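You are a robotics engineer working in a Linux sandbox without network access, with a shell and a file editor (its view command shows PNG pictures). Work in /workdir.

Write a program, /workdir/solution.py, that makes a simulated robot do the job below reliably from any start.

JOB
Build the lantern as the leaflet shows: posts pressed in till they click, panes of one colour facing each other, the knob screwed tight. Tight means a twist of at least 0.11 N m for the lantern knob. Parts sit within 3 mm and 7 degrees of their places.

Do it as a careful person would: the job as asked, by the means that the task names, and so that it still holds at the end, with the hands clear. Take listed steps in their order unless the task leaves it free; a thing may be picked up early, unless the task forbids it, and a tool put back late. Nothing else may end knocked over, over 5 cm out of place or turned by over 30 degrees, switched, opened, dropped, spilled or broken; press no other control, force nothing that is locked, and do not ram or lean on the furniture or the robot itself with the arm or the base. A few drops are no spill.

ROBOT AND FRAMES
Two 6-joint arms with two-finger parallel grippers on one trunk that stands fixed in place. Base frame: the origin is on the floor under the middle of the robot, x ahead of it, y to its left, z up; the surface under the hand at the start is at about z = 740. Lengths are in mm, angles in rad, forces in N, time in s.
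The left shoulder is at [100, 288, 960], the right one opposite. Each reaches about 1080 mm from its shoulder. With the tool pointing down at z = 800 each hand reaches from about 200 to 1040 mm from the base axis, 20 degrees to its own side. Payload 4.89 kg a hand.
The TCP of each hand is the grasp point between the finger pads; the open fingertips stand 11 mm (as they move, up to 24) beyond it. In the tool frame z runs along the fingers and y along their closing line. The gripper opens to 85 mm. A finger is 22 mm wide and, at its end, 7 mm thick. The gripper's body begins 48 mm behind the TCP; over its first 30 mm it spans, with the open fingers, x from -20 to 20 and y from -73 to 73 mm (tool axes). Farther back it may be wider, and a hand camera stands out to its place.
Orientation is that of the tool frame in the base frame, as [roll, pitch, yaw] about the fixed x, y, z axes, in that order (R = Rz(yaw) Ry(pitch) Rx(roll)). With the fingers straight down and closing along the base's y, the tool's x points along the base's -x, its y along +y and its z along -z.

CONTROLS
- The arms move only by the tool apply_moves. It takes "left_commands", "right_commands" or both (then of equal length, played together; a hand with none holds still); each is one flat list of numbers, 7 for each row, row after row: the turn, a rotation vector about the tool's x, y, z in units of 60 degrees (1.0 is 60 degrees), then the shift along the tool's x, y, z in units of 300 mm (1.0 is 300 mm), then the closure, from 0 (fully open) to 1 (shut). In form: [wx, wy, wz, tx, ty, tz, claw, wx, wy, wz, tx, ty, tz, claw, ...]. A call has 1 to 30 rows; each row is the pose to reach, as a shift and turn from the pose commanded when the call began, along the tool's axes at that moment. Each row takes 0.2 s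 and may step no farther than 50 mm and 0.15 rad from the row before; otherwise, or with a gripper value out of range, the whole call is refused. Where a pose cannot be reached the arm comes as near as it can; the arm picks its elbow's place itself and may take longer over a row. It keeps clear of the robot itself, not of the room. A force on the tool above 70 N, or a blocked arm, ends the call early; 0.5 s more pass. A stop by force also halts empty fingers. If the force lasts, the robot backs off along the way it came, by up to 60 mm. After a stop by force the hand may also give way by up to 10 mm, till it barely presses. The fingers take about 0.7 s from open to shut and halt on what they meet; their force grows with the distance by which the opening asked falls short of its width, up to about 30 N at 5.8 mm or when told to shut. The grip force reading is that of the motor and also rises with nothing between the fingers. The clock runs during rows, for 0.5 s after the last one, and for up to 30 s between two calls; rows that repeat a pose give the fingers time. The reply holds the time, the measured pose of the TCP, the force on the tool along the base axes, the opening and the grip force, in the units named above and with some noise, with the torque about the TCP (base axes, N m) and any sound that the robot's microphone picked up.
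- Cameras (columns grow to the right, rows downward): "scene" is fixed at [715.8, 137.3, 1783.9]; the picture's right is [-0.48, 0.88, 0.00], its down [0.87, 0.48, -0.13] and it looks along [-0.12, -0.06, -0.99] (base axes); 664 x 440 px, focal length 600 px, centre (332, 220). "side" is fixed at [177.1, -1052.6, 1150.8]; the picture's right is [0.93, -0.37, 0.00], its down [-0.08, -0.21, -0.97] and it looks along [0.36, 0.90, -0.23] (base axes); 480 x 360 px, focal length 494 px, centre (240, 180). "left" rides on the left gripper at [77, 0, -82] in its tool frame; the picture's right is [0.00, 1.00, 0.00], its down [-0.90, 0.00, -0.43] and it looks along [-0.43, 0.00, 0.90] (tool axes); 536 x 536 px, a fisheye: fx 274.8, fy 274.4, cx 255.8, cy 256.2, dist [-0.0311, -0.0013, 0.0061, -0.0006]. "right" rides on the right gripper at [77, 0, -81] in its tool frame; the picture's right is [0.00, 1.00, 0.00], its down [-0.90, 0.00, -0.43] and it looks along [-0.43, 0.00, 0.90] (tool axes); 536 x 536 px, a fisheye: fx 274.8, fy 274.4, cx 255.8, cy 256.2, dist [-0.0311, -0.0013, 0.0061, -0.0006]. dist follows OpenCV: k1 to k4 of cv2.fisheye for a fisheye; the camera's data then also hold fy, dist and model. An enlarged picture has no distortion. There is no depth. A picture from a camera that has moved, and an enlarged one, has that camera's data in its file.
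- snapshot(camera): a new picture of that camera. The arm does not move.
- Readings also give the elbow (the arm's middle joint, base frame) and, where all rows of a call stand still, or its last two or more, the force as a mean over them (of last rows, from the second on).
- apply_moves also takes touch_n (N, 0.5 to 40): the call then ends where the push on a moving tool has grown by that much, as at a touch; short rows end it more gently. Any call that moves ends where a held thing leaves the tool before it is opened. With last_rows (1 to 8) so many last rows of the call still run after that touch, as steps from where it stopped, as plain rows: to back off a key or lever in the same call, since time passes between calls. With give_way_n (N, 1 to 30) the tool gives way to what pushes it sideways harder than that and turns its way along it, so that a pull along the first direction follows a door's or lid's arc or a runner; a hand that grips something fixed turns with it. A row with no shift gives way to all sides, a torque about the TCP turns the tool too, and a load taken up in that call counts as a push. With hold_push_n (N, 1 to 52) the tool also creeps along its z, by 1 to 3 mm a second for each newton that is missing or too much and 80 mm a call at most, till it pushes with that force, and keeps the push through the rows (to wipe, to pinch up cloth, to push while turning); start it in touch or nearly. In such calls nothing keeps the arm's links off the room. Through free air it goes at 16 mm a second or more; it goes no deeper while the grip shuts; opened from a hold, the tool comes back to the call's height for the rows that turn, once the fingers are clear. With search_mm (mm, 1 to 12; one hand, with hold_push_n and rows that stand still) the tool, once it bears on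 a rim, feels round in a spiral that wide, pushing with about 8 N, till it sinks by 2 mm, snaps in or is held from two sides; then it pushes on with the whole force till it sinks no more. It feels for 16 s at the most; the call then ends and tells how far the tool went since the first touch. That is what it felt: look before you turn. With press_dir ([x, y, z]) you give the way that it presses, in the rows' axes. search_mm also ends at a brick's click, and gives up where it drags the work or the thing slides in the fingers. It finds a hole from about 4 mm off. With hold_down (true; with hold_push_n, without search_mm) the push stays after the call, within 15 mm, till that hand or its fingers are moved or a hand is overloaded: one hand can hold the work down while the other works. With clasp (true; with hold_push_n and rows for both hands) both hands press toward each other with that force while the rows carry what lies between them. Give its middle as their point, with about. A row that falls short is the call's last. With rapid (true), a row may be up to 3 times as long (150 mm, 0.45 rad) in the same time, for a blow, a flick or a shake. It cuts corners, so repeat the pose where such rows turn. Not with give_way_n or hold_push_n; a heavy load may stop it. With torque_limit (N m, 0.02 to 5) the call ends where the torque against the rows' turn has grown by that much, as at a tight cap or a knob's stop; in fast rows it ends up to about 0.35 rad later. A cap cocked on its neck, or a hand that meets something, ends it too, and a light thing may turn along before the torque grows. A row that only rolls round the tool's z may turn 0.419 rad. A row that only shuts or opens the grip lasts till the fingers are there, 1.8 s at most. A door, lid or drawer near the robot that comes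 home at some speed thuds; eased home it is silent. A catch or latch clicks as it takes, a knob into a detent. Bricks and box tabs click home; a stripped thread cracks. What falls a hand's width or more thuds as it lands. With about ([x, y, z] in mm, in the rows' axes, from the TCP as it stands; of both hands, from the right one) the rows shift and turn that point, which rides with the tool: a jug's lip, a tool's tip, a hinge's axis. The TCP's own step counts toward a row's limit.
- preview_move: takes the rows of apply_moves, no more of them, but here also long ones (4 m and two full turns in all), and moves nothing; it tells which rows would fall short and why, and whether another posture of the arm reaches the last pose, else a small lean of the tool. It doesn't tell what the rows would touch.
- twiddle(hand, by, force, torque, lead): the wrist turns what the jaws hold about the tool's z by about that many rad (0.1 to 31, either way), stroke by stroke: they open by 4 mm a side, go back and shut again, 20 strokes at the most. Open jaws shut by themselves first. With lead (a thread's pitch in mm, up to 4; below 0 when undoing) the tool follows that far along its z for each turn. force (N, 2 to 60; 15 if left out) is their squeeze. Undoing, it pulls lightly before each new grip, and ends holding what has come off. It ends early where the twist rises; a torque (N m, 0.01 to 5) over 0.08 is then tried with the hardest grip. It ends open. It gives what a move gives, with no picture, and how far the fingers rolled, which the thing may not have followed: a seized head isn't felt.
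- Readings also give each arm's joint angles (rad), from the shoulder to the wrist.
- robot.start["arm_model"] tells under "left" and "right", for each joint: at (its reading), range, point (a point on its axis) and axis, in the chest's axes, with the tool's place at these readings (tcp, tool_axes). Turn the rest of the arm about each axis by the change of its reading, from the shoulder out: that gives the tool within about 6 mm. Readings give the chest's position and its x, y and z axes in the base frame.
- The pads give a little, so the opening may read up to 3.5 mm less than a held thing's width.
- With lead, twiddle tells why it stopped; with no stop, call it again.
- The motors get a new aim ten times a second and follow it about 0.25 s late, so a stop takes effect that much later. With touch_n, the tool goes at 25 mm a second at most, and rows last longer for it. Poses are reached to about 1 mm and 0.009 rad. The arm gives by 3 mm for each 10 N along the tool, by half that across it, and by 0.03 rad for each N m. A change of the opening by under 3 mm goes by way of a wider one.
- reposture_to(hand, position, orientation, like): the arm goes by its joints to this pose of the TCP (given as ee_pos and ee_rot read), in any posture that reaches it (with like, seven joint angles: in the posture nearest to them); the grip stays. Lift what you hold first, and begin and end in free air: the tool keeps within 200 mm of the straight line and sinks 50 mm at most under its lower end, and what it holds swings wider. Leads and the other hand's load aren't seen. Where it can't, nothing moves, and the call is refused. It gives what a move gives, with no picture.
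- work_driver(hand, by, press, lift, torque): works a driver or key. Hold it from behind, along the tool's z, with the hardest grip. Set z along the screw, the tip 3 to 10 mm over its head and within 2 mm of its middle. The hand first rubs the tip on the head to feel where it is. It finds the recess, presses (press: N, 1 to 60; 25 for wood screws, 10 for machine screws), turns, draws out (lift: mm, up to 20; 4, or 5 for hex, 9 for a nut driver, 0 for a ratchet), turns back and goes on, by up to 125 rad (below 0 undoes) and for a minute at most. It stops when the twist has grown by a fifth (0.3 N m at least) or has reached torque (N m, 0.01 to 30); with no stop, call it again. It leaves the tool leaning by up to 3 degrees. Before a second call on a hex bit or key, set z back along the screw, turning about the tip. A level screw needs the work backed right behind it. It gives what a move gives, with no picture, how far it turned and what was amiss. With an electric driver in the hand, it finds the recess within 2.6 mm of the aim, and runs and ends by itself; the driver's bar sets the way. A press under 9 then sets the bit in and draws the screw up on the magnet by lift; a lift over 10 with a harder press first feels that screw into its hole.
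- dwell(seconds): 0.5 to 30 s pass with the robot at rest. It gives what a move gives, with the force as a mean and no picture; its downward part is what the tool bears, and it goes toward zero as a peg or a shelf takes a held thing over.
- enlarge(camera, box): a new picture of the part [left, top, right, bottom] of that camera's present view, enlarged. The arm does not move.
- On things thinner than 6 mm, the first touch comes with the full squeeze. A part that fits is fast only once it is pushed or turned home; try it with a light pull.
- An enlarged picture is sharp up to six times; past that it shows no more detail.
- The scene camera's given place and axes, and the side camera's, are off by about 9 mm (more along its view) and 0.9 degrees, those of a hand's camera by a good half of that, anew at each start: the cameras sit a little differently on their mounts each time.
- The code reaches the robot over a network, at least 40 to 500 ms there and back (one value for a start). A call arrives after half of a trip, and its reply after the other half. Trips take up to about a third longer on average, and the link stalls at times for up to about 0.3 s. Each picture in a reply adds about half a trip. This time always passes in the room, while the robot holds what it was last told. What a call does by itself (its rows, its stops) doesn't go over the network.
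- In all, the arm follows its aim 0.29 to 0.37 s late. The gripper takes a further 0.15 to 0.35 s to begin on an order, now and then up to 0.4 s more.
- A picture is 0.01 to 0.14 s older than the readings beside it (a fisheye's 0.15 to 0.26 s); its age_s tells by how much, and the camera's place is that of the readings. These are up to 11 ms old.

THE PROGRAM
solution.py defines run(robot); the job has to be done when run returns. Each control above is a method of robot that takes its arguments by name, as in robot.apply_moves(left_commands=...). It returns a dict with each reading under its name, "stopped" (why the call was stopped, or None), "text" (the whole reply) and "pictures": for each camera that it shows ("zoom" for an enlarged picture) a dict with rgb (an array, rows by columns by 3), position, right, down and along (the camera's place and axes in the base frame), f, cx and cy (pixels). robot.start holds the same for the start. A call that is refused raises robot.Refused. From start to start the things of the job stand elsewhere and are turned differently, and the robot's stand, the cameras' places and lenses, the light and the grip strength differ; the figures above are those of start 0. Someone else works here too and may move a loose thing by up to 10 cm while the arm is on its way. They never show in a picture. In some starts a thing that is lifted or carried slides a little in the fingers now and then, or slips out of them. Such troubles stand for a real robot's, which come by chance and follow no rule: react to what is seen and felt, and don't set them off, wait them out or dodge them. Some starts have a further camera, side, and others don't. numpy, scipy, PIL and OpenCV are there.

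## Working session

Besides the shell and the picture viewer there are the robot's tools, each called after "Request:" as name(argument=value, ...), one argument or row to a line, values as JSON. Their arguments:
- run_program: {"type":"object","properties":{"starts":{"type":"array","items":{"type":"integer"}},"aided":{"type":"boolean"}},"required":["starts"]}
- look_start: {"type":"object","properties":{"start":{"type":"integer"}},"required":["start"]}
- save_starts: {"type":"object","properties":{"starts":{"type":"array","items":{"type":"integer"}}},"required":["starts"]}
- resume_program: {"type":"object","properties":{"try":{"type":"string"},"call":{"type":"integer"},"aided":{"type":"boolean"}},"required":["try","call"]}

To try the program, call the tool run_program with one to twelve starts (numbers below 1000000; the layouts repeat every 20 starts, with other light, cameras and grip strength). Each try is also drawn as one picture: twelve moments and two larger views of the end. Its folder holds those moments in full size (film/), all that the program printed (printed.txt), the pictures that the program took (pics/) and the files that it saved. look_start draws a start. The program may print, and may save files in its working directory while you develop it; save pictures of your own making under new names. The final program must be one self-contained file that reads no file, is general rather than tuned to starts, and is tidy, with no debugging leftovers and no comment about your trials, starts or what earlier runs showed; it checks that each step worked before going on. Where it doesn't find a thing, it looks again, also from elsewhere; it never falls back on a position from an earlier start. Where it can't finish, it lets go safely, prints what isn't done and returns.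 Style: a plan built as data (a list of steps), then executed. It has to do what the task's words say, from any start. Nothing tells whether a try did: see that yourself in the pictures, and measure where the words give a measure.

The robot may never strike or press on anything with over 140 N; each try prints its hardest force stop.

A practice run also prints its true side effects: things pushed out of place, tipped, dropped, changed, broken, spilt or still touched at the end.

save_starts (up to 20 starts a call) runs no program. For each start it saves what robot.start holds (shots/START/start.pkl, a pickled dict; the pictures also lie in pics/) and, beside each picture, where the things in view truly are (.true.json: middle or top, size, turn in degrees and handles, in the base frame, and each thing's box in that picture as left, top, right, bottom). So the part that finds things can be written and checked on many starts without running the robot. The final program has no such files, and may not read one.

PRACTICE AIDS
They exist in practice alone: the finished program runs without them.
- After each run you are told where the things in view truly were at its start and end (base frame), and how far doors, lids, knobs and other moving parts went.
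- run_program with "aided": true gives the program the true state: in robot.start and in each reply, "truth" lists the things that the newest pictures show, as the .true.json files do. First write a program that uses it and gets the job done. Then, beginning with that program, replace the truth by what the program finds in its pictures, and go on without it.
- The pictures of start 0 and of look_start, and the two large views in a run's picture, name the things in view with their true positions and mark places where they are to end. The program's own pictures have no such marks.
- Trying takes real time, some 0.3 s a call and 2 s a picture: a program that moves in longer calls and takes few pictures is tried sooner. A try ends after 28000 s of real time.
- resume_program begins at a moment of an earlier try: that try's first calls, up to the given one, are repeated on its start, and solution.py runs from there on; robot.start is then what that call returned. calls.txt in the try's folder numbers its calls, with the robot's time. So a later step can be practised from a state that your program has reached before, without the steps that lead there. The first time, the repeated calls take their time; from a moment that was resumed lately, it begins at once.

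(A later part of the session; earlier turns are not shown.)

```bash
cd /workdir; cat src/a_geometry.py src/b_models.py; wc -l src/*
```

```text
"""Builds the candle lantern with the two hand cameras, touch and the microphone.

Each part is found by matching a model of its outline to the pictures. The hand looks before it grips,
measures how the part sits in the fingers, lowers it by touch and looks again to check the result.
Lengths are in mm, angles in rad, forces in N.
"""
import copy
from dataclasses import dataclass

import cv2
import numpy as np
from scipy.ndimage import gaussian_filter1d, map_coordinates
from scipy.spatial.transform import Rotation

UP = np.array([0.0, 0.0, 1.0])
QUARTER = np.pi / 2
TABLE = 740.0   # height of the table top
HOVER = 50.0    # gap under a carried part, more than it can slide in the fingers
THREAD = 6.0    # how far the knob screws down its stud
TIGHT = 0.18    # twist given to the knob, N m
REST = 5        # rows of standing still before a picture
TRIES = 4       # of each step
STRETCH = 795.0  # the most that an arm is extended, from shoulder to wrist
# x and sideways distance of a hand that looks over the table; they are used in pairs
LOOKOUTS = (((480, 70), (680, 240)), ((500, 260), (670, 50)), ((400, 170), (590, 150)))
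# yaw, sideways offset and height of a hand that looks at the base to tune its camera
CALIBRATION_VIEWS = ((0, 0, 290), (0, 120, 200), (-1.3, 0, 190), (0, 0, 160), (1.3, 0, 220))


class Trouble(Exception):
    """Something did not go as planned."""


# ---------------------------------------------------------------- geometry

def turn(vector):
    return cv2.Rodrigues(np.array(vector, float))[0]


def turn_of(matrix):
    return Rotation.from_matrix(matrix).as_rotvec()


def spin(yaw):
    return turn([0, 0, yaw])


def pointing_down(yaw):
    return spin(yaw) @ np.diag([-1.0, 1.0, -1.0])


def nearest(angle, period, wanted=0.0):
    """The angle nearest to the wanted one that differs from the given one by whole periods."""
    return wanted + (angle - wanted + period / 2) % period - period / 2


def apart(a, b):
    return float(np.hypot(a[0] - b[0], a[1] - b[1]))


class Pose:
    """A rigid placement: position p and rotation R."""

    def __init__(self, p=(0, 0, 0), R=None):
        self.p = np.array(p, float)
        self.R = np.eye(3) if R is None else R

    def __call__(self, points):
        return np.asarray(points, float) @ self.R.T + self.p

    def __mul__(self, other):
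        return Pose(self(other.p), self.R @ other.R)

    def inverse(self):
        return Pose(-self.p @ self.R, self.R.T)

    def shifted(self, by):
        return Pose(self.p + by, self.R)

    def at_height(self, z):
        return Pose([self.p[0], self.p[1], z], self.R)

    def nudged(self, x, pivot=(0, 0, 0)):
        """Shifted by x[:3] and turned by x[3:] about the pivot, all in its own axes."""
        R = turn(x[3:6])
        return self * Pose(x[:3] + pivot - R @ pivot, R)

    @property
    def yaw(self):
        return float(np.arctan2(-self.R[0, 1], self.R[1, 1]))


def box(x, y, z):
    """Corners of a box; each argument is a half size or a (from, to) pair."""
    x, y, z = ((-v, v) if np.isscalar(v) else v for v in (x, y, z))
    return np.array([[a, b, c] for a in x for b in y for c in z], float)


def drum(radius, z):
    angles = np.arange(12) * np.pi / 6
    return np.array([[radius * np.cos(a), radius * np.sin(a), c] for a in angles for c in z])


# ---------------------------------------------------------------- outlines of the parts

# Colour measures from white-balanced red, green, blue and their sum: about 1 on the part, 0 around it.
TINTS = {
    "wood": lambda r, g, b, s: ((r - b) / s - 0.04) / 0.13,
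    "brass": lambda r, g, b, s: ((g - b) / s - 0.11) / 0.12,
    "orange": lambda r, g, b, s: ((r - g) / s - 0.11) / 0.10,
    "green": lambda r, g, b, s: (g - r) / s / 0.12,
    "glass": lambda r, g, b, s: np.maximum(((r - g) / s - 0.11) / 0.07, (g - r) / s / 0.08),
    "dark": lambda r, g, b, s: (0.75 - 1.5 * r + 0.5 * b) / 0.4,
    "light": lambda r, g, b, s: (r + g) / 0.4,
}
# An edge shows only if the face beside it is seen at the right slant (sine of the viewing angle).
TOP, FOOT, BACK = (-1.0, 0.12), (0.25, 1.0), (-1.0, 0.05)
STEEP, SHALLOW = (-0.707, 0.12), (-1.0, -0.707)


@dataclass
class Edge:
    """Points along an edge, with its direction and the way from the part to its surroundings."""
    points: np.ndarray
    along: np.ndarray
    outward: np.ndarray
    tint: str
    slant: tuple
    front: np.ndarray = None

    def placed(self, pose):
        front = None if self.front is None else pose.R @ self.front
        return Edge(pose(self.points), self.along @ pose.R.T, self.outward @ pose.R.T, self.tint, self.slant, front)


def line(a, b, outward, tint, slant, front=None):
    a, b = np.array(a, float), np.array(b, float)
    length = np.linalg.norm(b - a)
    count = max(4, int(length / 4))
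    points = a + np.outer((np.arange(count) + 0.5) / count, b - a)
    return [Edge(points, np.tile((b - a) / length, (count, 1)), np.tile(np.array(outward, float), (count, 1)),
                 tint, slant, front)]


def circle(radius, z, tint, slant):
    angles = np.linspace(0, 2 * np.pi, max(20, int(2.5 * radius)), endpoint=False)
    outward = np.c_[np.cos(angles), np.sin(angles), 0 * angles]
    return [Edge(outward * radius + z * UP, np.cross(UP, outward), outward, tint, slant)]


def rectangle(half_x, half_y, z, tint, slant, hole=False):
    edges = []
    for k, (out, span) in enumerate([(half_x, half_y), (half_y, half_x)] * 2):
        span -= min(0.25 * span, 2.0)
        side = line([out, -span, z], [out, span, z], [-1 if hole else 1, 0, 0], tint, slant)
        edges += placed(side, Pose(R=spin(k * QUARTER)))
    return edges


def uprights(half_x, half_y, low, high, tint):
    edges = []
    for x in (-1, 1):
        for y in (-1, 1):
            ends = [x * half_x, y * half_y, low], [x * half_x, y * half_y, high]
            edges += line(*ends, [x, 0, 0], tint, BACK, np.array([0.0, y, 0]))
            edges += line(*ends, [0, y, 0], tint, BACK, np.array([x, 0.0, 0]))
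    return edges


def placed(edges, pose):
    return [edge.placed(pose) for edge in edges]


def block(half_x, half_y, low, high, tint, hole=False):
    return rectangle(half_x, half_y, high, tint, TOP, hole) + rectangle(half_x, half_y, low, tint, FOOT, hole)


def cylinder(radius, low, high, tint):
    return circle(radius, high, tint, TOP) + circle(radius, low, tint, FOOT)


def pin(low, high):
    return circle(3, low + 0.2, "brass", FOOT) + circle(3, high - 2.0, "brass", TOP)


def spots(radius, z, count=8):
    angles = np.arange(count) * 2 * np.pi / count
    return np.c_[radius * np.cos(angles), radius * np.sin(angles), np.full(count, z)]


def pane_outline(tint):
    edges = uprights(43.5, 1.5, 25, 95, tint)
    for side in (-1, 1):
        edges += line([-40, 1.5 * side, 98], [40, 1.5 * side, 98], [0, side, 0], tint, (-1.0, 0.3))
        for x, z, slant in ((43.5, 96, STEEP), (41.5, 98, SHALLOW)):
            edges += line([side * x, -0.7, z], [side * x, 0.7, z], [side, 0, 0], tint, slant)
    return edges


# ---------------------------------------------------------------- the parts

@dataclass(eq=False)
class Part:
    """A part in its own frame: the origin is the middle of its underside, z is up, the fingers close along y."""
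    name: str
    edges: list
    solid: np.ndarray
    period: float            # the least turn that maps it onto itself, 0 if it is round
    grip: float = 0.0        # height of the grasp point
    width: float = 0.0       # between the shut fingers
    opening: float = 0.0     # of the fingers on the way in and out
    entry: float = 0.0       # how deep it goes into its seat
    push: float = 6.0        # force with which it is seated
    bar: float = 0.0         # sideways offset of the grasp point
    swivel: float = 0.004    # how far it may turn between the fingers
    rack: "Part" = None      # where it stands at the start, if not on the table
    foot: float = 0.0        # height of its underside in that rack
    lean: float = 0.0        # how far it may lean there
    slack: float = 2.0       # how far above its place it may seem to be when it is home
    held_edges: list = None  # what the camera sees of it in the fingers, if not its outline
    clicks: bool = False
    patches: tuple = ()      # (points, colour measure, its value there), to tell it from similar outlines

    @property
    def height(self):
        return self.solid[:, 2].max()

    @property
    def seen_edge_on(self):
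        return self.held_edges == []


SLOTS = (-69, -23, 23, 69)
BASE = Part("base", rectangle(64.9, 64.9, 25.7, "wood", TOP) + cylinder(29, 25.7, 31, "dark"),
            box(65, 65, (0, 26)), QUARTER, patches=[(spots(14, 26), "wood", 1), (spots(45, 26, 4), "wood", 1)])
POST_RACK = Part("post holder", block(90, 22, 0, 7, "wood"), box(90, 22, (0, 17)), np.pi,
                 patches=[([[x, 0, z] for x in SLOTS for z in (30, 60, 90)], "dark", 1)])
PANE_RACK = Part("pane holder", block(90, 52, 0, 25, "wood"), box(90, 52, (0, 25)), np.pi,
                 patches=[([[x, y, 70] for x in SLOTS for y in (-25, 0, 25)], "glass", 1)])
DISH = Part("dish", cylinder(24.8, 0.3, 16, "brass"), drum(25, (0, 16)), 0,
            grip=27, width=50, opening=66, entry=5, push=5, patches=[(spots(14, 10), "brass", 1)])
CANDLE = Part("candle", circle(20, 48.5, "brass", STEEP) + circle(18.5, 50, "brass", SHALLOW)
              + circle(20, 0.5, "brass", FOOT), drum(20, (0, 59)), 0,
              grip=38, width=40, opening=58, entry=12, push=5, slack=4, patches=[(spots(12, 50), "brass", 1)])
CANDLE.held_edges = CANDLE.edges + circle(20, 0.5, "light", FOOT)
POST = Part("post", uprights(8, 8, 12, 106, "dark") + rectangle(8, 8, 10, "dark", FOOT) + pin(110, 119),
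            box(8, 8, (0, 119)), QUARTER,
            grip=76, width=16, opening=34, entry=10, push=15, rack=POST_RACK, foot=7, clicks=True)
ORANGE, GREEN = (Part(f"{tint} pane", pane_outline(tint), box(43.5, 1.5, (0, 98)), np.pi,
                      grip=68, width=3, opening=20, entry=100, push=8, rack=PANE_RACK, foot=5, lean=0.03,
                      slack=55, held_edges=[]) for tint in ("orange", "green"))
FRAME = Part("frame", block(65, 65, 0, 13, "wood") + block(30.5, 30.5, 0, 13, "wood", hole=True),
             box(65, 65, (0, 13)), QUARTER,
             grip=24.5, width=34.3, opening=52, entry=9, push=8, bar=47.75,
             patches=[(spots(12, 6), "wood", 0), (spots(48, 13, 4), "wood", 1)])
HOOD = Part("hood", block(42, 42, 8, 11, "dark") + pin(46, 58), np.r_[box(42, 42, (0, 11)), drum(16, (46, 58))],
            QUARTER, grip=52, width=32, opening=50, entry=8, push=8, swivel=0.08, patches=[(spots(30, 14), "dark", 1)])
KNOB = Part("knob", circle(13.5, 24, "brass", TOP) + circle(9, 0.5, "brass", (0.5, 1.0))
            + circle(13.5, 12.5, "brass", (0.25, 0.45)), drum(13.5, (0, 28)), 0,
            grip=32.5, width=27, opening=45, entry=2, push=4, slack=1.5, patches=[(spots(7, 20), "brass", 1)])
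LOOSE_PARTS = (DISH, CANDLE, POST, ORANGE, GREEN, FRAME, HOOD, KNOB)
KINDS = (FRAME, HOOD, POST_RACK, PANE_RACK, CANDLE, DISH, KNOB)  # what lies on the table, the plainest to see first


  103 src/a_geometry.py
  161 src/b_models.py
  193 src/c_vision.py
  145 src/d_hand.py
  495 src/e_builder.py
   53 src/f_plan.py
 1150 total
```

```bash
cd /workdir; cat src/d_hand.py src/e_builder.py
```

```text
# ---------------------------------------------------------------- one arm with its camera

def gripper_solids(width):
    """Convex pieces of the gripper in the tool frame: first those that its camera sees, then the others."""
    tip = np.sqrt(57.15 ** 2 - (width / 2 - 5) ** 2) - 33.15
    seen = [box(20, 20, (-70, -47))]
    for side in (-1, 1):
        inner = side * width / 2
        seen.append(box(12, (inner, inner + side * 10), (tip + 1, tip - 40)))
        seen.append(np.r_[box(15, (inner + side * 4, inner + side * 26), (tip - 38, tip - 50)),
                          box(20, (side * 8, side * (56 + 0.2 * width)), (-65, -80))])
    return seen, [box((-54, -20), 13, (-82, -120)), box((65, 98), 13, (-79, -115)), drum(39, (-100, -200))]


class Hand:
    def __init__(self, robot, side):
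        self.robot, self.side, self.sign = robot, side, 1 if side == "left" else -1
        self.sounds = ""
        self.read(robot.start)
        self.start = self.tool.p
        self.shoulder = np.add(robot.start["chest position"], robot.start["arm_model"][side]["point"][0])
        self.aim, self.doubt, self.opening = self.tool, np.full(3, 0.5), 85.0
        self.lens = robot.start["pictures"][side]
        self.mount = self.tool.inverse() * camera_pose(self.lens)
        self.correction = Pose()
        first = View(self.lens, camera_pose(self.lens), 1.0)
        colours, seen = first.flat(first.rgb, np.arange(330, 760, 8.0), np.arange(-450, 450, 8.0), TABLE)
        colours = colours[seen > 0]
        self.white = np.median(colours[colours.sum(1) > 0.8 * np.median(colours.sum(1))], axis=0)
        self.load, self.hold = None, None

    def read(self, reply):
        def reading(name):
            return np.array(reply[f"{self.side}_{name}"], float)

        self.tool = Pose(reading("ee_pos"), Rotation.from_euler("xyz", reading("ee_rot")).as_matrix())
        self.width, self.torque = float(reading("gripper_width")), reading("ft_torque")
        self.wrist = self.sign * reading("joint angles")[-1]
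        self.stopped, self.text = reply.get("stopped"), reply.get("text", "")
        self.sounds += "".join(row for row in self.text.splitlines() if row.startswith("heard"))

    def play(self, poses, **options):
        """Runs one call through the poses and keeps track of the commanded pose, to which rows refer."""
        back, rows = self.aim.inverse(), []
        for pose in poses:
            step = back * pose
            rows += [*turn_of(step.R) / (np.pi / 3), *step.p / 300, 1 - self.opening / 85]
        path = [self.aim, *poses]
        self.read(self.robot.apply_moves(**{f"{self.side}_commands": [float(v) for v in rows]}, **options))
        end = poses[-1]
        if self.stopped or "hold_push_n" in options or np.linalg.norm(self.tool.p - end.p) > 6:
            self.resume(min(path[::-1], key=lambda pose: apart(pose.p, self.tool.p)))
        elif np.linalg.norm(end.p - self.aim.p) > 3:
            gain = self.doubt / (self.doubt + (0.25 if "touch_n" in options else 3.0))
            self.aim = Pose(end.p + gain * (self.tool.p - end.p), end.R @ turn(0.1 * turn_of(end.R.T @ self.tool.R)))
            self.doubt = (1 - gain) * self.doubt + 0.02
        else:
            self.aim = end

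    def resume(self, expected):
        """After a call that ended by itself, takes the commanded pose from the expected and the measured one."""
        if apart(expected.p, self.tool.p) < 3 and np.linalg.norm(turn_of(expected.R.T @ self.tool.R)) < 0.03:
            self.aim, self.doubt = expected.at_height(self.tool.p[2]), self.doubt + [0.1, 0.1, 4.0]
        else:
            self.aim, self.doubt = self.tool, np.full(3, 4.0)

    def follow(self, legs, rest=0, **options):
        """Moves straight through each (pose, mm per row) in turn, then rests for so many rows."""
        poses, here = [], self.aim
        for goal, step in legs:
            swing = goal.yaw - here.yaw
            lean = turn_of((spin(swing) @ here.R).T @ goal.R)
            count = int(max(np.linalg.norm(goal.p - here.p) / step, (abs(swing) + np.linalg.norm(lean)) / 0.13)) + 1
            poses += [Pose(here.p + (goal.p - here.p) * t, spin(swing * t) @ here.R @ turn(lean * t))
                      for t in np.arange(1, count + 1) / count]
            here = goal
        poses += [here] * rest
        while poses:
            size = len(poses) if len(poses) <= 30 else min(30, len(poses) - rest - 1)
            if np.linalg.norm(poses[0].p - self.aim.p) > 49.5:
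                raise Trouble(f"the {self.side} hand fell short of its path")
            self.play(poses[:size], **options)
            poses = [] if self.stopped else poses[size:]
        if self.load and self.width < max(1.2, self.load.width - 5):
            name, self.load = self.load.name, None
            raise Trouble(f"the {name} slipped out of the fingers")
        if self.stopped and not options:
            raise Trouble(f"the {self.side} hand was stopped on its way")

    def feel(self, goal, force, rest=0):
        """Moves slowly to the goal; tells whether it touched something on the way."""
        self.follow([(goal, 5.0)], rest, touch_n=force)
        return bool(self.stopped)

    def grip(self, opening):
        self.opening = opening
        self.play([self.aim])

    def roll(self, angle, step, **options):
        """Turns the tool about its own axis, clockwise as seen from behind."""
        count = int(abs(angle) / step) + 1
        self.play([self.aim * Pose(R=spin(angle * k / count)) for k in range(1, count + 1)], **options)

    def twist(self):
        """The torque that the wrist bears about the vertical, as a mean of some readings."""
        torques = []
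        for _ in range(5):
            self.read(self.robot.dwell(seconds=0.5))
            torques.append(self.torque[2])
        return float(np.mean(torques))

    def look(self, points=None):
        """A view of these world points, enlarged, or else the camera's whole picture."""
        for _ in range(3):
            expected = self.tool * self.mount
            if points is None:
                picture = self.robot.snapshot(camera=self.side)["pictures"][self.side]
            else:
                uv = np.clip(pixels(self.lens, (expected * self.correction).inverse()(points)), 0, 536)
                size = np.clip(np.ptp(uv, axis=0).max(), 60, 400)
                corner = np.clip((uv.min(0) + uv.max(0) - size) / 2, 0, 536 - size)
                window = [int(v) for v in (*corner, *(corner + size))]
                picture = self.robot.enlarge(camera=self.side, box=window)["pictures"]["zoom"]
            camera = camera_pose(picture)
            self.tool = camera * self.mount.inverse()
            if np.linalg.norm(camera.p - expected.p) < 0.35:
                break
        view = View(picture, camera * self.correction, self.white)
        return view.without([self.tool(solid) for solid in gripper_solids(self.width)[0]])

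    def stretch(self, tool):
        """How far the arm is extended with the tool in this pose."""
        wrist = tool([0, 0, -242]) - self.shoulder
        return float(np.hypot(np.sqrt(max(wrist[:2] @ wrist[:2] - 134 ** 2, 0)) - 100, wrist[2]))

    def within_reach(self, tool):
        """This pose, drawn level toward the shoulder as far as needed."""
        while self.stretch(tool) > STRETCH:
            tool = tool.shifted(0.01 * (self.shoulder - tool.p) * [1, 1, 0])
        return tool

    def easy_yaw(self, point):
        return 0.4 * np.arctan2(point[1] - self.shoulder[1], point[0] - self.shoulder[0])


# ---------------------------------------------------------------- building

def footprint(part, pose):
    """Points over the part's ground plan, at the height of its top."""
    xs, ys = (np.linspace(-half, half, int(half / 4) + 2) for half in part.solid[:, :2].max(0))
    points = np.array([[x, y, part.height] for x in xs for y in ys])
    if not part.period:
        points[:, :2] *= np.minimum(1, xs[-1] / (np.hypot(*points[:, :2].T) + 1e-9))[:, None]
    return pose(points)


def surroundings(part, pose, margin):
    """Points that enclose the part with a margin to its sides."""
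    half = part.solid[:, :2].max(0) + margin
    return pose(box(half[0], half[1], (0, part.height)) if part.period else drum(half[0], (0, part.height)))


def clearance(tool, opening, obstacles):
    """The least gap between the gripper in this pose and obstacles given by points on their tops."""
    seen, others = gripper_solids(opening)
    points = tool(np.concatenate([((s[:, None] + s) / 2)[np.triu_indices(len(s))] for s in seen + others[:2]]
                                 + others[2:]))
    gaps = points[:, None] - obstacles[np.hypot(*(obstacles - tool.p)[:, :2].T) < 160]
    return float(np.maximum(np.hypot(gaps[..., 0], gaps[..., 1]), gaps[..., 2]).min(initial=99.0))


class Builder:
    def __init__(self, robot):
        self.robot = robot
        self.hands = [Hand(robot, "left"), Hand(robot, "right")]
        self.hand = None
        self.base = None                                     # pose of the lantern's base
        self.built = []                                      # (part, its pose in the base's frame)
        self.sightings = {part: [] for part in LOOSE_PARTS}  # where each part may be, likeliest first
        self.racks = {}
        self.clutter = np.zeros((0, 3))                      # points on things that are no parts of the lantern

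    # ---- getting about

    def use(self, hand):
        """Makes this the working hand and parks the other one."""
        if hand is not self.hand:
            self.hand = self.hands[hand is self.hands[0]]
            self.park()
            self.hand = hand
        return hand

    def park(self):
        side = max(self.hand.start[1], 360) if self.hand.sign > 0 else -400
        self.travel(Pose([480, side, TABLE + 330], pointing_down(0)))

    def hand_for(self, source):
        """Puts the hand to work that best reaches both this point and the top of the lantern."""
        def strain(hand):
            points = source + 130 * UP, self.base.p + 280 * UP
            crossing = max(0, -hand.sign * self.base.p[1] - 170)
            return max(hand.stretch(Pose(p, pointing_down(0))) for p in points) + 2 * crossing - 30 * (hand is self.hand)

        return self.use(min(self.hands, key=strain))

    def things(self, lantern=True):
        """All known things, each with its pose."""
        things = [*self.racks.items(), *((part, pose) for part, poses in self.sightings.items() for pose in poses)]
        if lantern and self.base:
            things += [(BASE, self.base)] + [(part, self.base * place) for part, place in self.built]
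        return things

    def obstacles(self, but=None, lantern=True):
        """Points on the tops of all known things, without the loose part at the pose given."""
        return np.concatenate([self.clutter] + [footprint(part, pose) for part, pose in self.things(lantern) if not (
            but and part in LOOSE_PARTS and apart(pose.p, but.p) < 15)])

    def travel(self, goal, rest=0):
        """Rises, crosses over everything on the way and comes down to the goal."""
        hand, start = self.hand, self.hand.aim
        points = self.obstacles()
        way = (goal.p - start.p)[:2]
        share = np.clip((points - start.p)[:, :2] @ way / (way @ way + 1e-9), 0, 1)
        near = np.hypot(*((points - start.p)[:, :2] - np.outer(share, way)).T) < 140
        tallest = points[near, 2].max(initial=TABLE + 40) if self.racks else TABLE + 130
        level = tallest + (hand.load.grip + HOVER if hand.load else 55)
        speed = 30.0 if hand.load else 45.0
        legs = [(goal.at_height(max(level, goal.p[2])), speed), (goal, 25.0)]
        if start.p[2] < level - 3:
            legs[:0] = [(start.at_height(min(level, start.p[2] + 25)), 9.0), (start.at_height(level), 25.0)]
        hand.follow(legs, rest)
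        if np.linalg.norm(hand.tool.p - goal.p) > 10:
            raise Trouble(f"the {hand.side} hand cannot reach {goal.p.round()}")

    def roomiest(self, tools, opening, obstacles):
        """The index of the tool pose with most room and an easy posture, and that room."""
        rooms = np.array([clearance(tool, opening, obstacles) for tool in tools])
        twists = np.array([abs(tool.yaw - self.hand.easy_yaw(tool.p)) for tool in tools])
        leans = np.array([np.arccos(np.clip(-tool.R[2, 2], -1, 1)) for tool in tools])
        best = int(np.argmax(np.minimum(rooms, 18) - 5 * twists - 25 * leans - 99 * (twists > 2.0)))
        return best, rooms[best]

    # ---- finding things

    def lookout(self, x, y):
        """A whole picture from high above the working hand's half of the table."""
        self.travel(Pose([x, y * self.hand.sign, TABLE + 330], pointing_down(0)), REST)
        return self.hand.look()

    def scan(self, views, part):
        """Poses of the part anywhere on the table, each with its score, best first."""
        return search(views, part, Pose([560, 0, TABLE]), 420, 3.0, any_turn=True, count=5)

    def find_base(self):
        for spot in (spot for pair in LOOKOUTS for spot in pair):
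            for hand in self.hands[::-1]:
                self.use(hand)
                pose, score = self.scan([self.lookout(*spot)], BASE)[0]
                if score > 0.45:
                    self.base = Pose(pose.p, spin(nearest(pose.yaw, QUARTER)))
                    return
        raise Trouble("the base is not in sight")

    def calibrate(self, hand):
        """Finds how the hand's camera really sits on its mount, from several views of the base."""
        self.use(hand)
        sights = []
        for yaw, aside, height in CALIBRATION_VIEWS:
            spot = self.base.p + spin(yaw * hand.sign) @ [0.25 * height, aside * hand.sign, 26 + height]
            spot[1] = hand.sign * max(hand.sign * spot[1], -260)
            self.travel(hand.within_reach(Pose(spot, pointing_down(yaw * hand.sign))), REST)
            view = hand.look(surroundings(BASE, self.base, 25))
            pose, agreement = search([view], BASE, self.base, 30, 1.5, count=1)[0]
            if agreement < 0.15:
                self.find_base()
                raise Trouble("the base is not where it was seen")
            sights.append((view, BASE.edges))
        base, correction = self.base, Pose()
        for reach in (25, 6):
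            cameras = [view.camera * correction for view, _ in sights]
            x, agreement = adjust(sights, lambda x: [camera.nudged(x[:6]).inverse() * base.nudged(x[6:])
                                                     for camera in cameras],
                                  [6, 6, 8, 0.015, 0.015, 0.015, 15, 15, 0, 0, 0, 0.05], reach)
            base, correction = base.nudged(x[6:]), correction.nudged(x[:6])
        if agreement < 0.65:
            self.find_base()
            raise Trouble(f"the {hand.side} camera's views of the base disagree")
        hand.correction, self.base = hand.correction * correction, base
< truncated lines 289-337 >
...                         surroundings(hand.load, (hand.tool * hand.hold).shifted(-12 * UP), 2)])
        parts = [part for part, _ in members]
        shown = members[parts.index(FRAME):] if FRAME in parts else [m for m in members if m[0] in (BASE, POST)]
        sights = []
        for part, place in shown:
            hiding = [surroundings(other, self.base * spot, 1.5 + 3 * (other is BASE)) for other, spot in members
                      if spot is not place and (spot.p[2] + other.height > place.p[2] + part.height + 1
                                                or other is BASE and part is FRAME)]
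            sights.append((view.without(hiding), placed(pin(110, 119) if part is POST else part.edges, place)))
        return sights

    def lantern_window(self):
        top = max([26] + [place.p[2] + part.height for part, place in self.built])
        low = 120 if any(part is FRAME for part, _ in self.built) else 20
        return self.base(np.r_[box(76, 76, (low, low + 20)), box(60, 60, (low, top))])

    def measure_lantern(self):
        """Updates the lantern's pose from here, searching wider if it has moved; tells how far it had."""
        before = self.base
        pose, agreement = fit(self.lantern_sights(self.hand.look(self.lantern_window())), before, [3, 3, 0, 0, 0, 0.04], 8)
        if agreement > 0.5:
            self.base = pose
            return apart(pose.p, before.p)
        for spot in (None, *LOOKOUTS[0], *LOOKOUTS[1]):
            view = self.lookout(*spot) if spot else self.hand.look()
            edges = [edge for _, edges in self.lantern_sights(view) for edge in edges]
            found = []
            for guess in candidates(view, edges, before.p, 150, before.yaw + np.arange(-11, 12) * 0.07, 2.5, 4):
                self.base = guess
                found.append(fit(self.lantern_sights(view), guess, [4, 4, 0, 0, 0, 0.05], 5))
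            self.base, agreement = max(found, key=lambda result: result[1])
            if agreement > 0.45:
                return 99.0
            self.base = before
        raise Trouble("the lantern is not in sight")

    # ---- picking up

    def grasps(self, part, pose):
        """The ways to take the part, each as the part's pose turned by its symmetry and the tool's pose."""
        hand, options = self.hand, []
        for yaw in (pose.yaw + np.arange(0, 6.28, part.period)) if part.period else np.arange(-5, 6) * 0.35:
            turned = Pose(pose.p, spin(yaw))
            for lean in (0, 0.4, -0.4) if part is KNOB else (0,):
                options.append((turned, turned * Pose([0, -hand.sign * part.bar, part.grip],
                                                      turn([0, lean, 0]) @ pointing_down(0))))
        return options

    def hover_over(self, part, guess):
        """Looks at the place from above; gives the part's pose and the grasp, or None if the part isn't there."""
        hand = self.hand
        for _ in range(3):
            options = self.grasps(part, guess)
            guess, grasp = options[self.roomiest([tool for _, tool in options], part.opening, self.obstacles(guess))[0]]
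            hand.opening = part.opening
            views = []
            for aside in (30, -30) if part.lean else (0,):
                self.travel(hand.within_reach(grasp.shifted(guess.R @ [0, aside, part.height - part.grip + 115])), REST)
                views.append(hand.look(surroundings(part, guess, 22)))
            pose, agreement = search(views, part, guess, 20, 1.0)[0]
            if agreement > 0.45:
                middle = Pose(pose([0, 0, part.grip]) - part.grip * UP, spin(pose.yaw))
                return pose, middle * guess.inverse() * grasp
            if part.rack:
                return None
            guess, agreement = search([hand.look()], part, guess, 130, 2.0, any_turn=True)[0]
            if agreement < 0.45 or apart(guess.p, self.base.p) < 70:
                return None
            self.sightings[part][0] = guess
        return None

    def locate(self, part):
        """Finds the part and leaves the working hand above it; gives the part's pose and the grasp."""
        ruled_out = []
        for index in range(len(LOOKOUTS) + 1):
            while self.sightings[part]:
                guess = self.sightings[part][0]
                self.hand_for(guess.p)
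                found = self.hover_over(part, guess)
                if found:
                    self.sightings[part][0] = found[0]
                    return found
                self.sightings[part].pop(0)
                ruled_out += [] if part.rack else [guess]
            if index < len(LOOKOUTS):
                self.survey([part.rack or part], index, ruled_out)
        raise Trouble(f"the {part.name} is not in sight")

    def take(self, part):
        """Grips the part where it stands."""
        pose, grasp = self.locate(part)
        hand = self.hand
        hand.follow([(grasp.shifted(UP * (part.height - part.grip + 70)), 15.0)])
        if hand.feel(grasp.shifted(8 * UP), 6) or hand.feel(grasp, 6, REST):
            raise Trouble(f"the fingers met something on the way to the {part.name}")
        pose, agreement = fit([(hand.look(surroundings(part, pose, 5)), part.edges)], pose,
                              [not part.seen_edge_on, 1, 0, part.lean / 3, 0, 0.005 * bool(part.period)], 2.5)
        if agreement < 0.3:
            raise Trouble(f"the {part.name} is not between the fingers")
        hand.grip(0)
        if not max(1.2, part.width - 4) < hand.width < part.width + 2.5:
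            hand.grip(part.opening)
            raise Trouble(f"the fingers did not close on the {part.name}")
        hold, planned = hand.tool.inverse() * pose, grasp.inverse() * pose
        hold.p[1] = hand.sign * part.bar
        if part is not HOOD:
            hold.R = turn([0, turn_of(planned.R @ pointing_down(0))[1], 0]) @ pointing_down(0)
        hand.load, hand.hold, hand.source = part, hold, pose

    def measure_hold(self):
        """Updates how the part sits in the fingers; it may have slid down between them."""
        hand, part = self.hand, self.hand.load
        if part.seen_edge_on:
            return
        pose = hand.tool * hand.hold
        view = hand.look(np.r_[surroundings(part, pose, 3), surroundings(part, pose.shifted(-15 * UP), 3)])
        pose, found = hand.tool * hand.hold, []
        spread = [0.4, 0.25, 5, 0.02 if part.bar else 0.003, 0.012, part.swivel * bool(part.period)]
        for slide in range(0, int(part.height - part.grip) + 22, 4):
            guess = pose.shifted(-slide * UP)
            seen, agreement = fit([(view, part.held_edges or part.edges)], guess, spread, 3,
                                  guess.inverse()(hand.tool.p))
            found.append((agreement - 0.003 * slide, seen))
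        agreement, seen = max(found, key=lambda result: result[0])
        if agreement > 0.25:
            hand.hold = hand.tool.inverse() * seen

    # ---- putting down

    def release(self):
        hand, part = self.hand, self.hand.load
        hand.load = None
        hand.grip(part.opening)
        hand.follow([(hand.aim.shifted(25 * UP), 8.0), (hand.aim.shifted(UP * (part.height - part.grip + 110)), 25.0)],
                    REST)

    def work_in(self, target, entry, slack, clicks=False):
        """Lowers the load from above to the target pose, working it in if it catches; tells whether it is home."""
        hand, part = self.hand, self.hand.load

        def proud():
            return (hand.tool * hand.hold).p[2] - target.p[2]

        def home():
            return "snap" in hand.sounds and proud() < 7 if clicks else proud() < slack

        goal, hand.sounds = target * hand.hold.inverse(), ""
        hand.follow([(goal.at_height(hand.aim.p[2] - 2), 10.0)])
        if not hand.feel(goal.shifted(UP * (entry + 5)), part.push):
            hand.feel(goal.shifted(-8 * UP), part.push)
        for radius in (1.5, 2.5):
            if not home():
                hand.follow([(hand.aim, 1.0)], 2)
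                self.measure_hold()
            if part.seen_edge_on and proud() > entry + 3:
                hand.hold = hand.tool.inverse() * (hand.tool * hand.hold).at_height(target.p[2] + entry)
            if home() or proud() > entry + 6:
                break
            middle = hand.aim
            hand.play([middle.shifted(spin(0.52 * k) @ [radius * min(1, k / 5), 0, 0]) for k in range(1, 25)]
                      + [middle] * 2, hold_push_n=0.7 * part.push, press_dir=list(-UP @ middle.R))
            if proud() > 1 or not home():
                hand.feel(hand.aim.shifted(-UP * (proud() + 8)), part.push)
        if home() or proud() < slack:
            return True
        hand.follow([(hand.aim.shifted(UP * max(5, entry + 12 - proud())), 8.0)])
        return False

    def set_down(self, pose):
        """Lowers the load by touch to this pose on the table or in its rack, and lets go."""
        hand, part = self.hand, self.hand.load
        entry = part.rack.height - part.foot if part.rack else 0
        for _ in range(2):
            self.travel((pose * hand.hold.inverse()).shifted(UP * (entry + HOVER)), REST)
            self.measure_hold()
            if self.work_in(pose, entry, 6):
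                break
        self.release()
        self.sightings[part][:1] = [pose]

    def make_room(self, part):
        """Moves the part to a free place if it lies too near the lantern to be gripped once that is built."""
        if self.sightings[part] and np.abs(self.base.inverse()(self.sightings[part][0].p)[:2]).max() > 65 + 75:
            return
        self.take(part)
        hand, here = self.hand, self.hand.source
        obstacles = self.obstacles(here)
        spots = [np.array([x, y, here.p[2]]) for x in np.arange(320, max(self.base.p[0], 560), 15.0)
                 for y in np.arange(-330, 330, 15.0)]
        spots = [spot for spot in spots if apart(spot, self.base.p) > 180
                 and hand.stretch(Pose(spot + 150 * UP, pointing_down(0))) < STRETCH]
        spot = max(spots, key=lambda spot: min(np.hypot(*(obstacles - spot)[:, :2].T).min(), 65)
                   - 0.03 * apart(spot, here.p))
        self.set_down(Pose(spot, here.R))

    def seat_options(self, part, place):
        """The part's place in the base's frame, turned by its symmetry so that the tool has most room."""
        places = [Pose(place.p, place.R @ spin(yaw)) for yaw in np.arange(0, 6.28, part.period or QUARTER)]
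        tools = [self.base * place * self.hand.hold.inverse() for place in places]
        return places[self.roomiest(tools, part.opening, self.obstacles(self.hand.source, lantern=False))[0]]

    def line_up(self, part, place):
        """Brings the load above its place and measures both."""
        hand = self.hand
        for _ in range(4):
            above = (self.base * place * hand.hold.inverse()).shifted(UP * (part.entry + HOVER))
            self.travel(above.shifted(above.R @ [0, 3.5 * hand.hold.p[1] * bool(part.bar), 0]), REST)
            if part.bar:
                moved = self.measure_lantern()
                self.travel(above, REST)
                self.measure_hold()
            else:
                self.measure_hold()
                moved = self.measure_lantern()
            if moved < 6:
                return
        raise Trouble("the lantern cannot be measured")

    def seat(self, part, place):
        """Takes the part and seats it; the fingers stay shut. Gives its place, turned as it was used."""
        self.take(part)
        place = self.seat_options(part, place)
        for aside in (0, 0, 2, -2):
            self.line_up(part, place)
            if self.work_in(self.base * place * Pose([aside, 0, 0]), part.entry, part.slack, part.clicks):
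                return place
        raise Trouble(f"the {part.name} does not go into its place")

    def confirm(self, part, place):
        """Checks in a picture that the released part sits in its place."""
        hand = self.hand
        for poses in self.sightings.values():
            poses[:] = [pose for pose in poses if apart(pose.p, hand.source.p) > 15]
        self.built.append((part, place))
        self.measure_lantern()
        expected = self.base * place
        seen, agreement = fit([(hand.look(surroundings(part, expected, 8)), part.edges)], expected,
                              [2, 2, 0, 0, 0, 0.02 * bool(part.period)], 3)
        if agreement < 0.25 or apart(seen.p, expected.p) > 2.5:
            self.built.pop()
            raise Trouble(f"the {part.name} does not sit in its place")

    def insert(self, part, place):
        place = self.seat(part, place)
        self.release()
        self.confirm(part, place)

    def run_down(self, angle):
        """Spins the knob until it meets resistance, then brings the open hand's wrist back to mid range."""
        hand = self.hand
        hand.read(self.robot.twiddle(hand=hand.side, by=angle, lead=float(np.sign(angle))))
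        stopped = hand.stopped
        hand.resume(hand.tool)
        hand.opening = KNOB.opening if angle > 0 else 0
        hand.roll(hand.wrist - 1.0, 0.35)
        return bool(stopped)

    def tighten(self):
        """Turns the knob while pressing the lantern onto the table; tells whether it is then tight."""
        hand = self.hand
        hand.grip(0)
        hand.play([hand.aim] * 3, hold_push_n=10)
        hand.roll(1.1, 0.04, hold_push_n=10, torque_limit=TIGHT)
        for _ in range(4):
            twist = hand.twist()
            if not 0.05 < twist < TIGHT - 0.025:
                break
            hand.roll((TIGHT - twist) / 0.6, 0.03, hold_push_n=10)
        print(f"twist on the knob: {twist:.2f} N m")
        return twist >= TIGHT - 0.025

    def screw_on(self, part, place):
        """Sets the knob on the stud and turns it until the wrist feels that it is tight."""
        self.make_room(part)
        self.seat(part, place.shifted(THREAD * UP))
        hand = self.hand
        for _ in range(8):
            if self.run_down(31) and self.tighten():
                self.measure_hold()
                if (hand.tool * hand.hold).p[2] - (self.base * place).p[2] < THREAD / 2:
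                    self.release()
                    self.confirm(part, place)
                    return
                break
        for _ in range(3):
            if self.run_down(-31):
                break
        raise Trouble("the knob does not screw down")

    def back_off(self):
        """Leaves the working hand empty and raised; a part that it holds goes back to where it came from."""
        hand = self.hand
        if hand.load:
            self.set_down(hand.source)
        else:
            hand.grip(max(hand.opening, hand.width + 12) if hand.width < 70 else 85)
            hand.follow([(hand.aim.at_height(max(hand.aim.p[2], TABLE + 240)), 12.0)])

    def withdraw(self):
        for hand in self.hands:
            self.hand = hand
            self.park()
```

```bash
cd /workdir; cat src/f_plan.py; cat w/devtail.py; cat w/mk.sh; cat w/ed.py; ls runs | tail -20
```

```text
# ---------------------------------------------------------------- the plan

def place(x, y, z, yaw=0.0):
    return Pose([x, y, z], spin(yaw))


def make_plan(builder):
    """The steps as (what is done, action, arguments), in the leaflet's order."""
    left, right = builder.hands
    return [
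        ("find the base", builder.find_base, ()),
        ("tune the right camera", builder.calibrate, (right,)),
        ("tune the left camera", builder.calibrate, (left,)),
        ("find the parts", builder.survey, ()),
        ("lay the knob within reach", builder.make_room, (KNOB,)),
        ("set the dish into the ring", builder.insert, (DISH, place(0, 0, 26))),
        ("stand the candle in the dish", builder.insert, (CANDLE, place(0, 0, 30))),
        ("press in the first post", builder.insert, (POST, place(48, -48, 16))),
        ("press in the second post", builder.insert, (POST, place(48, 48, 16))),
        ("press in the third post", builder.insert, (POST, place(-48, -48, 16))),
        ("press in the fourth post", builder.insert, (POST, place(-48, 48, 16))),
        ("slide in the first orange pane", builder.insert, (ORANGE, place(48, 0, 26, QUARTER))),
        ("slide in the second orange pane, facing it", builder.insert, (ORANGE, place(-48, 0, 26, QUARTER))),
        ("slide in the first green pane", builder.insert, (GREEN, place(0, -48, 26))),
        ("slide in the second green pane, facing it", builder.insert, (GREEN, place(0, 48, 26))),
        ("lay the frame on the posts", builder.insert, (FRAME, place(0, 0, 126))),
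        ("set the hood into the frame", builder.insert, (HOOD, place(0, 0, 131))),
        ("screw the knob tight", builder.screw_on, (KNOB, place(0, 0, 179))),
    ]


def carry_out(builder, title, action, arguments):
    """Tries one step a few times; tells whether it is done."""
    for _ in range(TRIES):
        try:
            action(*arguments)
            return True
        except (Trouble, builder.robot.Refused) as trouble:
            print(f"{title}: {trouble}")
        try:
            builder.back_off()
        except (Trouble, builder.robot.Refused) as trouble:
            print(f"{title}: {trouble}")
    return False


def run(robot):
    builder = Builder(robot)
    plan = make_plan(builder)
    while plan and carry_out(builder, *plan[0]):
        plan.pop(0)
    carry_out(builder, "take the hands away", builder.withdraw, ())
    print("Not done: " + "; ".join(step[0] for step in plan) if plan else "The lantern is built.")


# ==== development tail
import pickle, time, traceback, sys
_run=run
def run(robot):
    LOG=open('log.txt','w'); OUT=[]; S={'T':robot.start.get('truth') or [],'t':0,'n':0,'B':None}
    np.set_printoptions(precision=2,suppress=True,linewidth=200)
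    def log(*a): print(*a,file=LOG,flush=True)
    G=Builder.__init__.__globals__
    def P(p): return f"[{p.p[0]:.1f} {p.p[1]:.1f} {p.p[2]:.1f} y{np.degrees(p.yaw):.1f}]"
    def rel(h): return f"[{h.p[0]:.2f} {h.p[1]:.2f} {h.p[2]:.1f} r{np.degrees(turn_of(h.R@pointing_down(0))).round(1)}]"
    def tr(name,p):
        c=[t for t in S['T'] if t['name'].endswith(name) or name in t['name'] and name=='post holder']
        if not c: return ''
        t=min(c,key=lambda t:apart(t['centre'],p.p))
        return f"true({t['centre'][0]-p.p[0]:+.1f} {t['centre'][1]-p.p[1]:+.1f} {t['foot_top_z'][0]-p.p[2]:+.1f} y{np.degrees(nearest(np.radians(t['yaw'])-p.yaw,QUARTER)):+.1f} t{t['tilt']})"
    class Proxy:
        start=robot.start; Refused=robot.Refused
        def __getattr__(s,k):
            def f(**a):
                r=getattr(robot,k)(**a); S['n']+=1; S['t']=r.get('t',S['t'])
                T=r.get('truth')
                if T: S['T']=T+[u for u in S['T'] if u['name'] not in {t['name'] for t in T}]
                x=[l[:130] for l in r.get('text','').split('\n') if l and not l.startswith(('left_','right_','chest','t:','left j','right j','stops so far'))]
                x=[l[:100] for l in x]; x=[('touch' if 'as much as was asked' in l else l) for l in x]
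                if x and k not in('enlarge','snapshot'):
                    h=S['B'].hand; log(f'      #{S["n"]} {S["t"]} {k}',r.get(h.side+'_ee_pos'),'F',r.get(h.side+'_wrist_force'),'w',r.get(h.side+'_gripper_width'),x)
                return r
            return f
    def wrap(cls,name,after):
        old=getattr(cls,name)
        def new(self,*a,**k):
            r=old(self,*a,**k); after(self,r,*a); return r
        setattr(cls,name,new)
    oi=Builder.__init__
    def init(self,r): S['B']=self; oi(self,r)
    Builder.__init__=init
    def onlook(h,view,*a):
        pic=dict(view.lens); pic['rgb']=cv2.imencode('.png',pic['rgb'],[cv2.IMWRITE_PNG_COMPRESSION,1])[1]; B=S['B']
        t=lambda p:None if p is None else (p.p.copy(),p.R.copy())
        OUT.append(dict(side=h.side,tag=sys._getframe(2).f_code.co_name,pic=pic,camera=t(view.camera),tool=t(h.tool),width=h.width,white=h.white,truth=S['T'],
            base=t(B.base),built=[(p.name,t(q)) for p,q in B.built],load=h.load and h.load.name,hold=t(h.hold),call=S['n'],fits=[]))
    wrap(Hand,'look',onlook)
    of=G['fit']
    def fit2(sights,guess,*a,**k):
        p,q=of(sights,guess,*a,**k); S['q']=q; S['fit']=p
        if OUT: OUT[-1]['fits'].append(((guess.p,guess.R),(p.p,p.R),q))
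        return p,q
    G['fit']=fit2
    oa=G['adjust']
    def adj2(*a):
        x,q=oa(*a); S['aq']=q; return x,q
    G['adjust']=adj2
    def bestq(): return max([f[2] for f in OUT[-1]['fits']] or [0])
    V=lambda: f'v{len(OUT)-1} q{bestq():.2f}'
    wrap(Builder,'find_base',lambda B,r:log('  base',V(),P(B.base),tr('base',B.base)))
    wrap(Builder,'calibrate',lambda B,r,h:log('  calib',h.side,h.correction.p,np.degrees(turn_of(h.correction.R)),'q%.2f'%S['aq'],P(B.base),tr('base',B.base)))
    wrap(Builder,'survey',lambda B,r,*a:log('  survey',f'v{len(OUT)-1}',*[f'\n     {p.name} {P(v[0])} {tr(p.name,v[0])}' if v else f'\n     {p.name} NONE' for p,v in B.sightings.items()]))
    wrap(Builder,'hover_over',lambda B,r,p,g:log('  look',B.hand.side,V(),*((P(r[0]),tr(p.name,r[0])) if r else ('MISS',P(g)))))
    wrap(Builder,'take',lambda B,r,p:log('  took',V(),P(B.hand.source),'w',B.hand.width,'hold',rel(B.hand.hold)))
    wrap(Builder,'measure_hold',lambda B,r:B.hand.load.seen_edge_on or log('  hold',V(),rel(B.hand.hold),tr(B.hand.load.name,B.hand.tool*B.hand.hold)))
    wrap(Builder,'measure_lantern',lambda B,r:log('  lantern',V(),P(B.base),'moved %.1f'%r,tr('base',B.base),'' if not(B.hand.load and B.hand.load.seen_edge_on) else '\n  hold '+V()+' '+rel(B.hand.hold)+' '+tr(B.hand.load.name,B.hand.tool*B.hand.hold)))
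    wrap(Builder,'work_in',lambda B,r,pl,*a:log('  lowered',r,((B.hand.tool*B.hand.hold).p-pl.p).round(1),tr(B.hand.load.name,pl)))
    wrap(Builder,'confirm',lambda B,r,p,pl:log('  confirm',V(),(S['fit'].p-(B.base*pl).p)[:2].round(1),tr(p.name,B.base*pl)))
    wrap(Hand,'play',lambda h,r,poses:None)
    op=Hand.play
    def play(h,poses,**o):
        op(h,poses,**o)
        if 'hold_push_n' in o: log('      wiggled to',h.tool.p)
    Hand.play=play
    ot=robot.twiddle
    def tw(s,**a):
        r=ot(**a); S['n']+=1; h=S['B'].hand
        log(f'      #{S["n"]} twiddle',r.get(h.side+'_ee_pos'),r.get(h.side+'_ee_rot'),'T',r.get(h.side+'_ft_torque'),'w',r.get(h.side+'_gripper_width'),r.get('stopped'),[l for l in r['text'].split('\n') if l and not l.startswith(('left_','right_','chest','t:','left j','right j','stops so far'))])
        return r
    Proxy.twiddle=tw
    oc=G['carry_out']
    def co(B,title,*a):
        log(f'{title} (#{S["n"]} t={S["t"]})'); return oc(B,title,*a)
    G['carry_out']=co
    G['print']=lambda *a,**k:(log('!!',*a),sys.stdout.write(' '.join(map(str,a))+'\n')) if not k else __builtins__['print'](*a,**k) if isinstance(__builtins__,dict) else __builtins__.print(*a,**k)
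    try: _run(Proxy())
    finally: pickle.dump(dict(views=OUT),open('views.pkl','wb'))
#!/bin/bash
cd /workdir; cat src/[a-f]_*.py > w/final.py
if [ "$1" = final ]; then cp w/final.py solution.py; else cat w/final.py $1 w/devtail.py > solution.py; fi
python3 -c "import solution" && wc -l w/final.py
def sub(f,a,b,n=1):
    f='/workdir/src/'+{'a':'a_geometry','b':'b_models','c':'c_vision','d':'d_hand','e':'e_builder','f':'f_plan'}[f]+'.py'
    s=open(f).read(); assert s.count(a)>=1,(f,a); assert n==0 or s.count(a)==1,('many',a); open(f,'w').write(s.replace(a,b))
def between(f,a,b,new):
    f='/workdir/src/'+{'a':'a_geometry','b':'b_models','c':'c_vision','d':'d_hand','e':'e_builder','f':'f_plan'}[f]+'.py'
    s=open(f).read(); i=s.index(a); j=s.index(b,i+1) if b else len(s); open(f,'w').write(s[:i]+new+s[j:])
016_start43
016_start45
016_start47
016_start52
016_start57
016_start58
017_start41
018_start41
019_start42
019_start44
019_start46
019_start48
019_start49
019_start50
019_start51
019_start53
019_start54
019_start55
019_start56
019_start59
```

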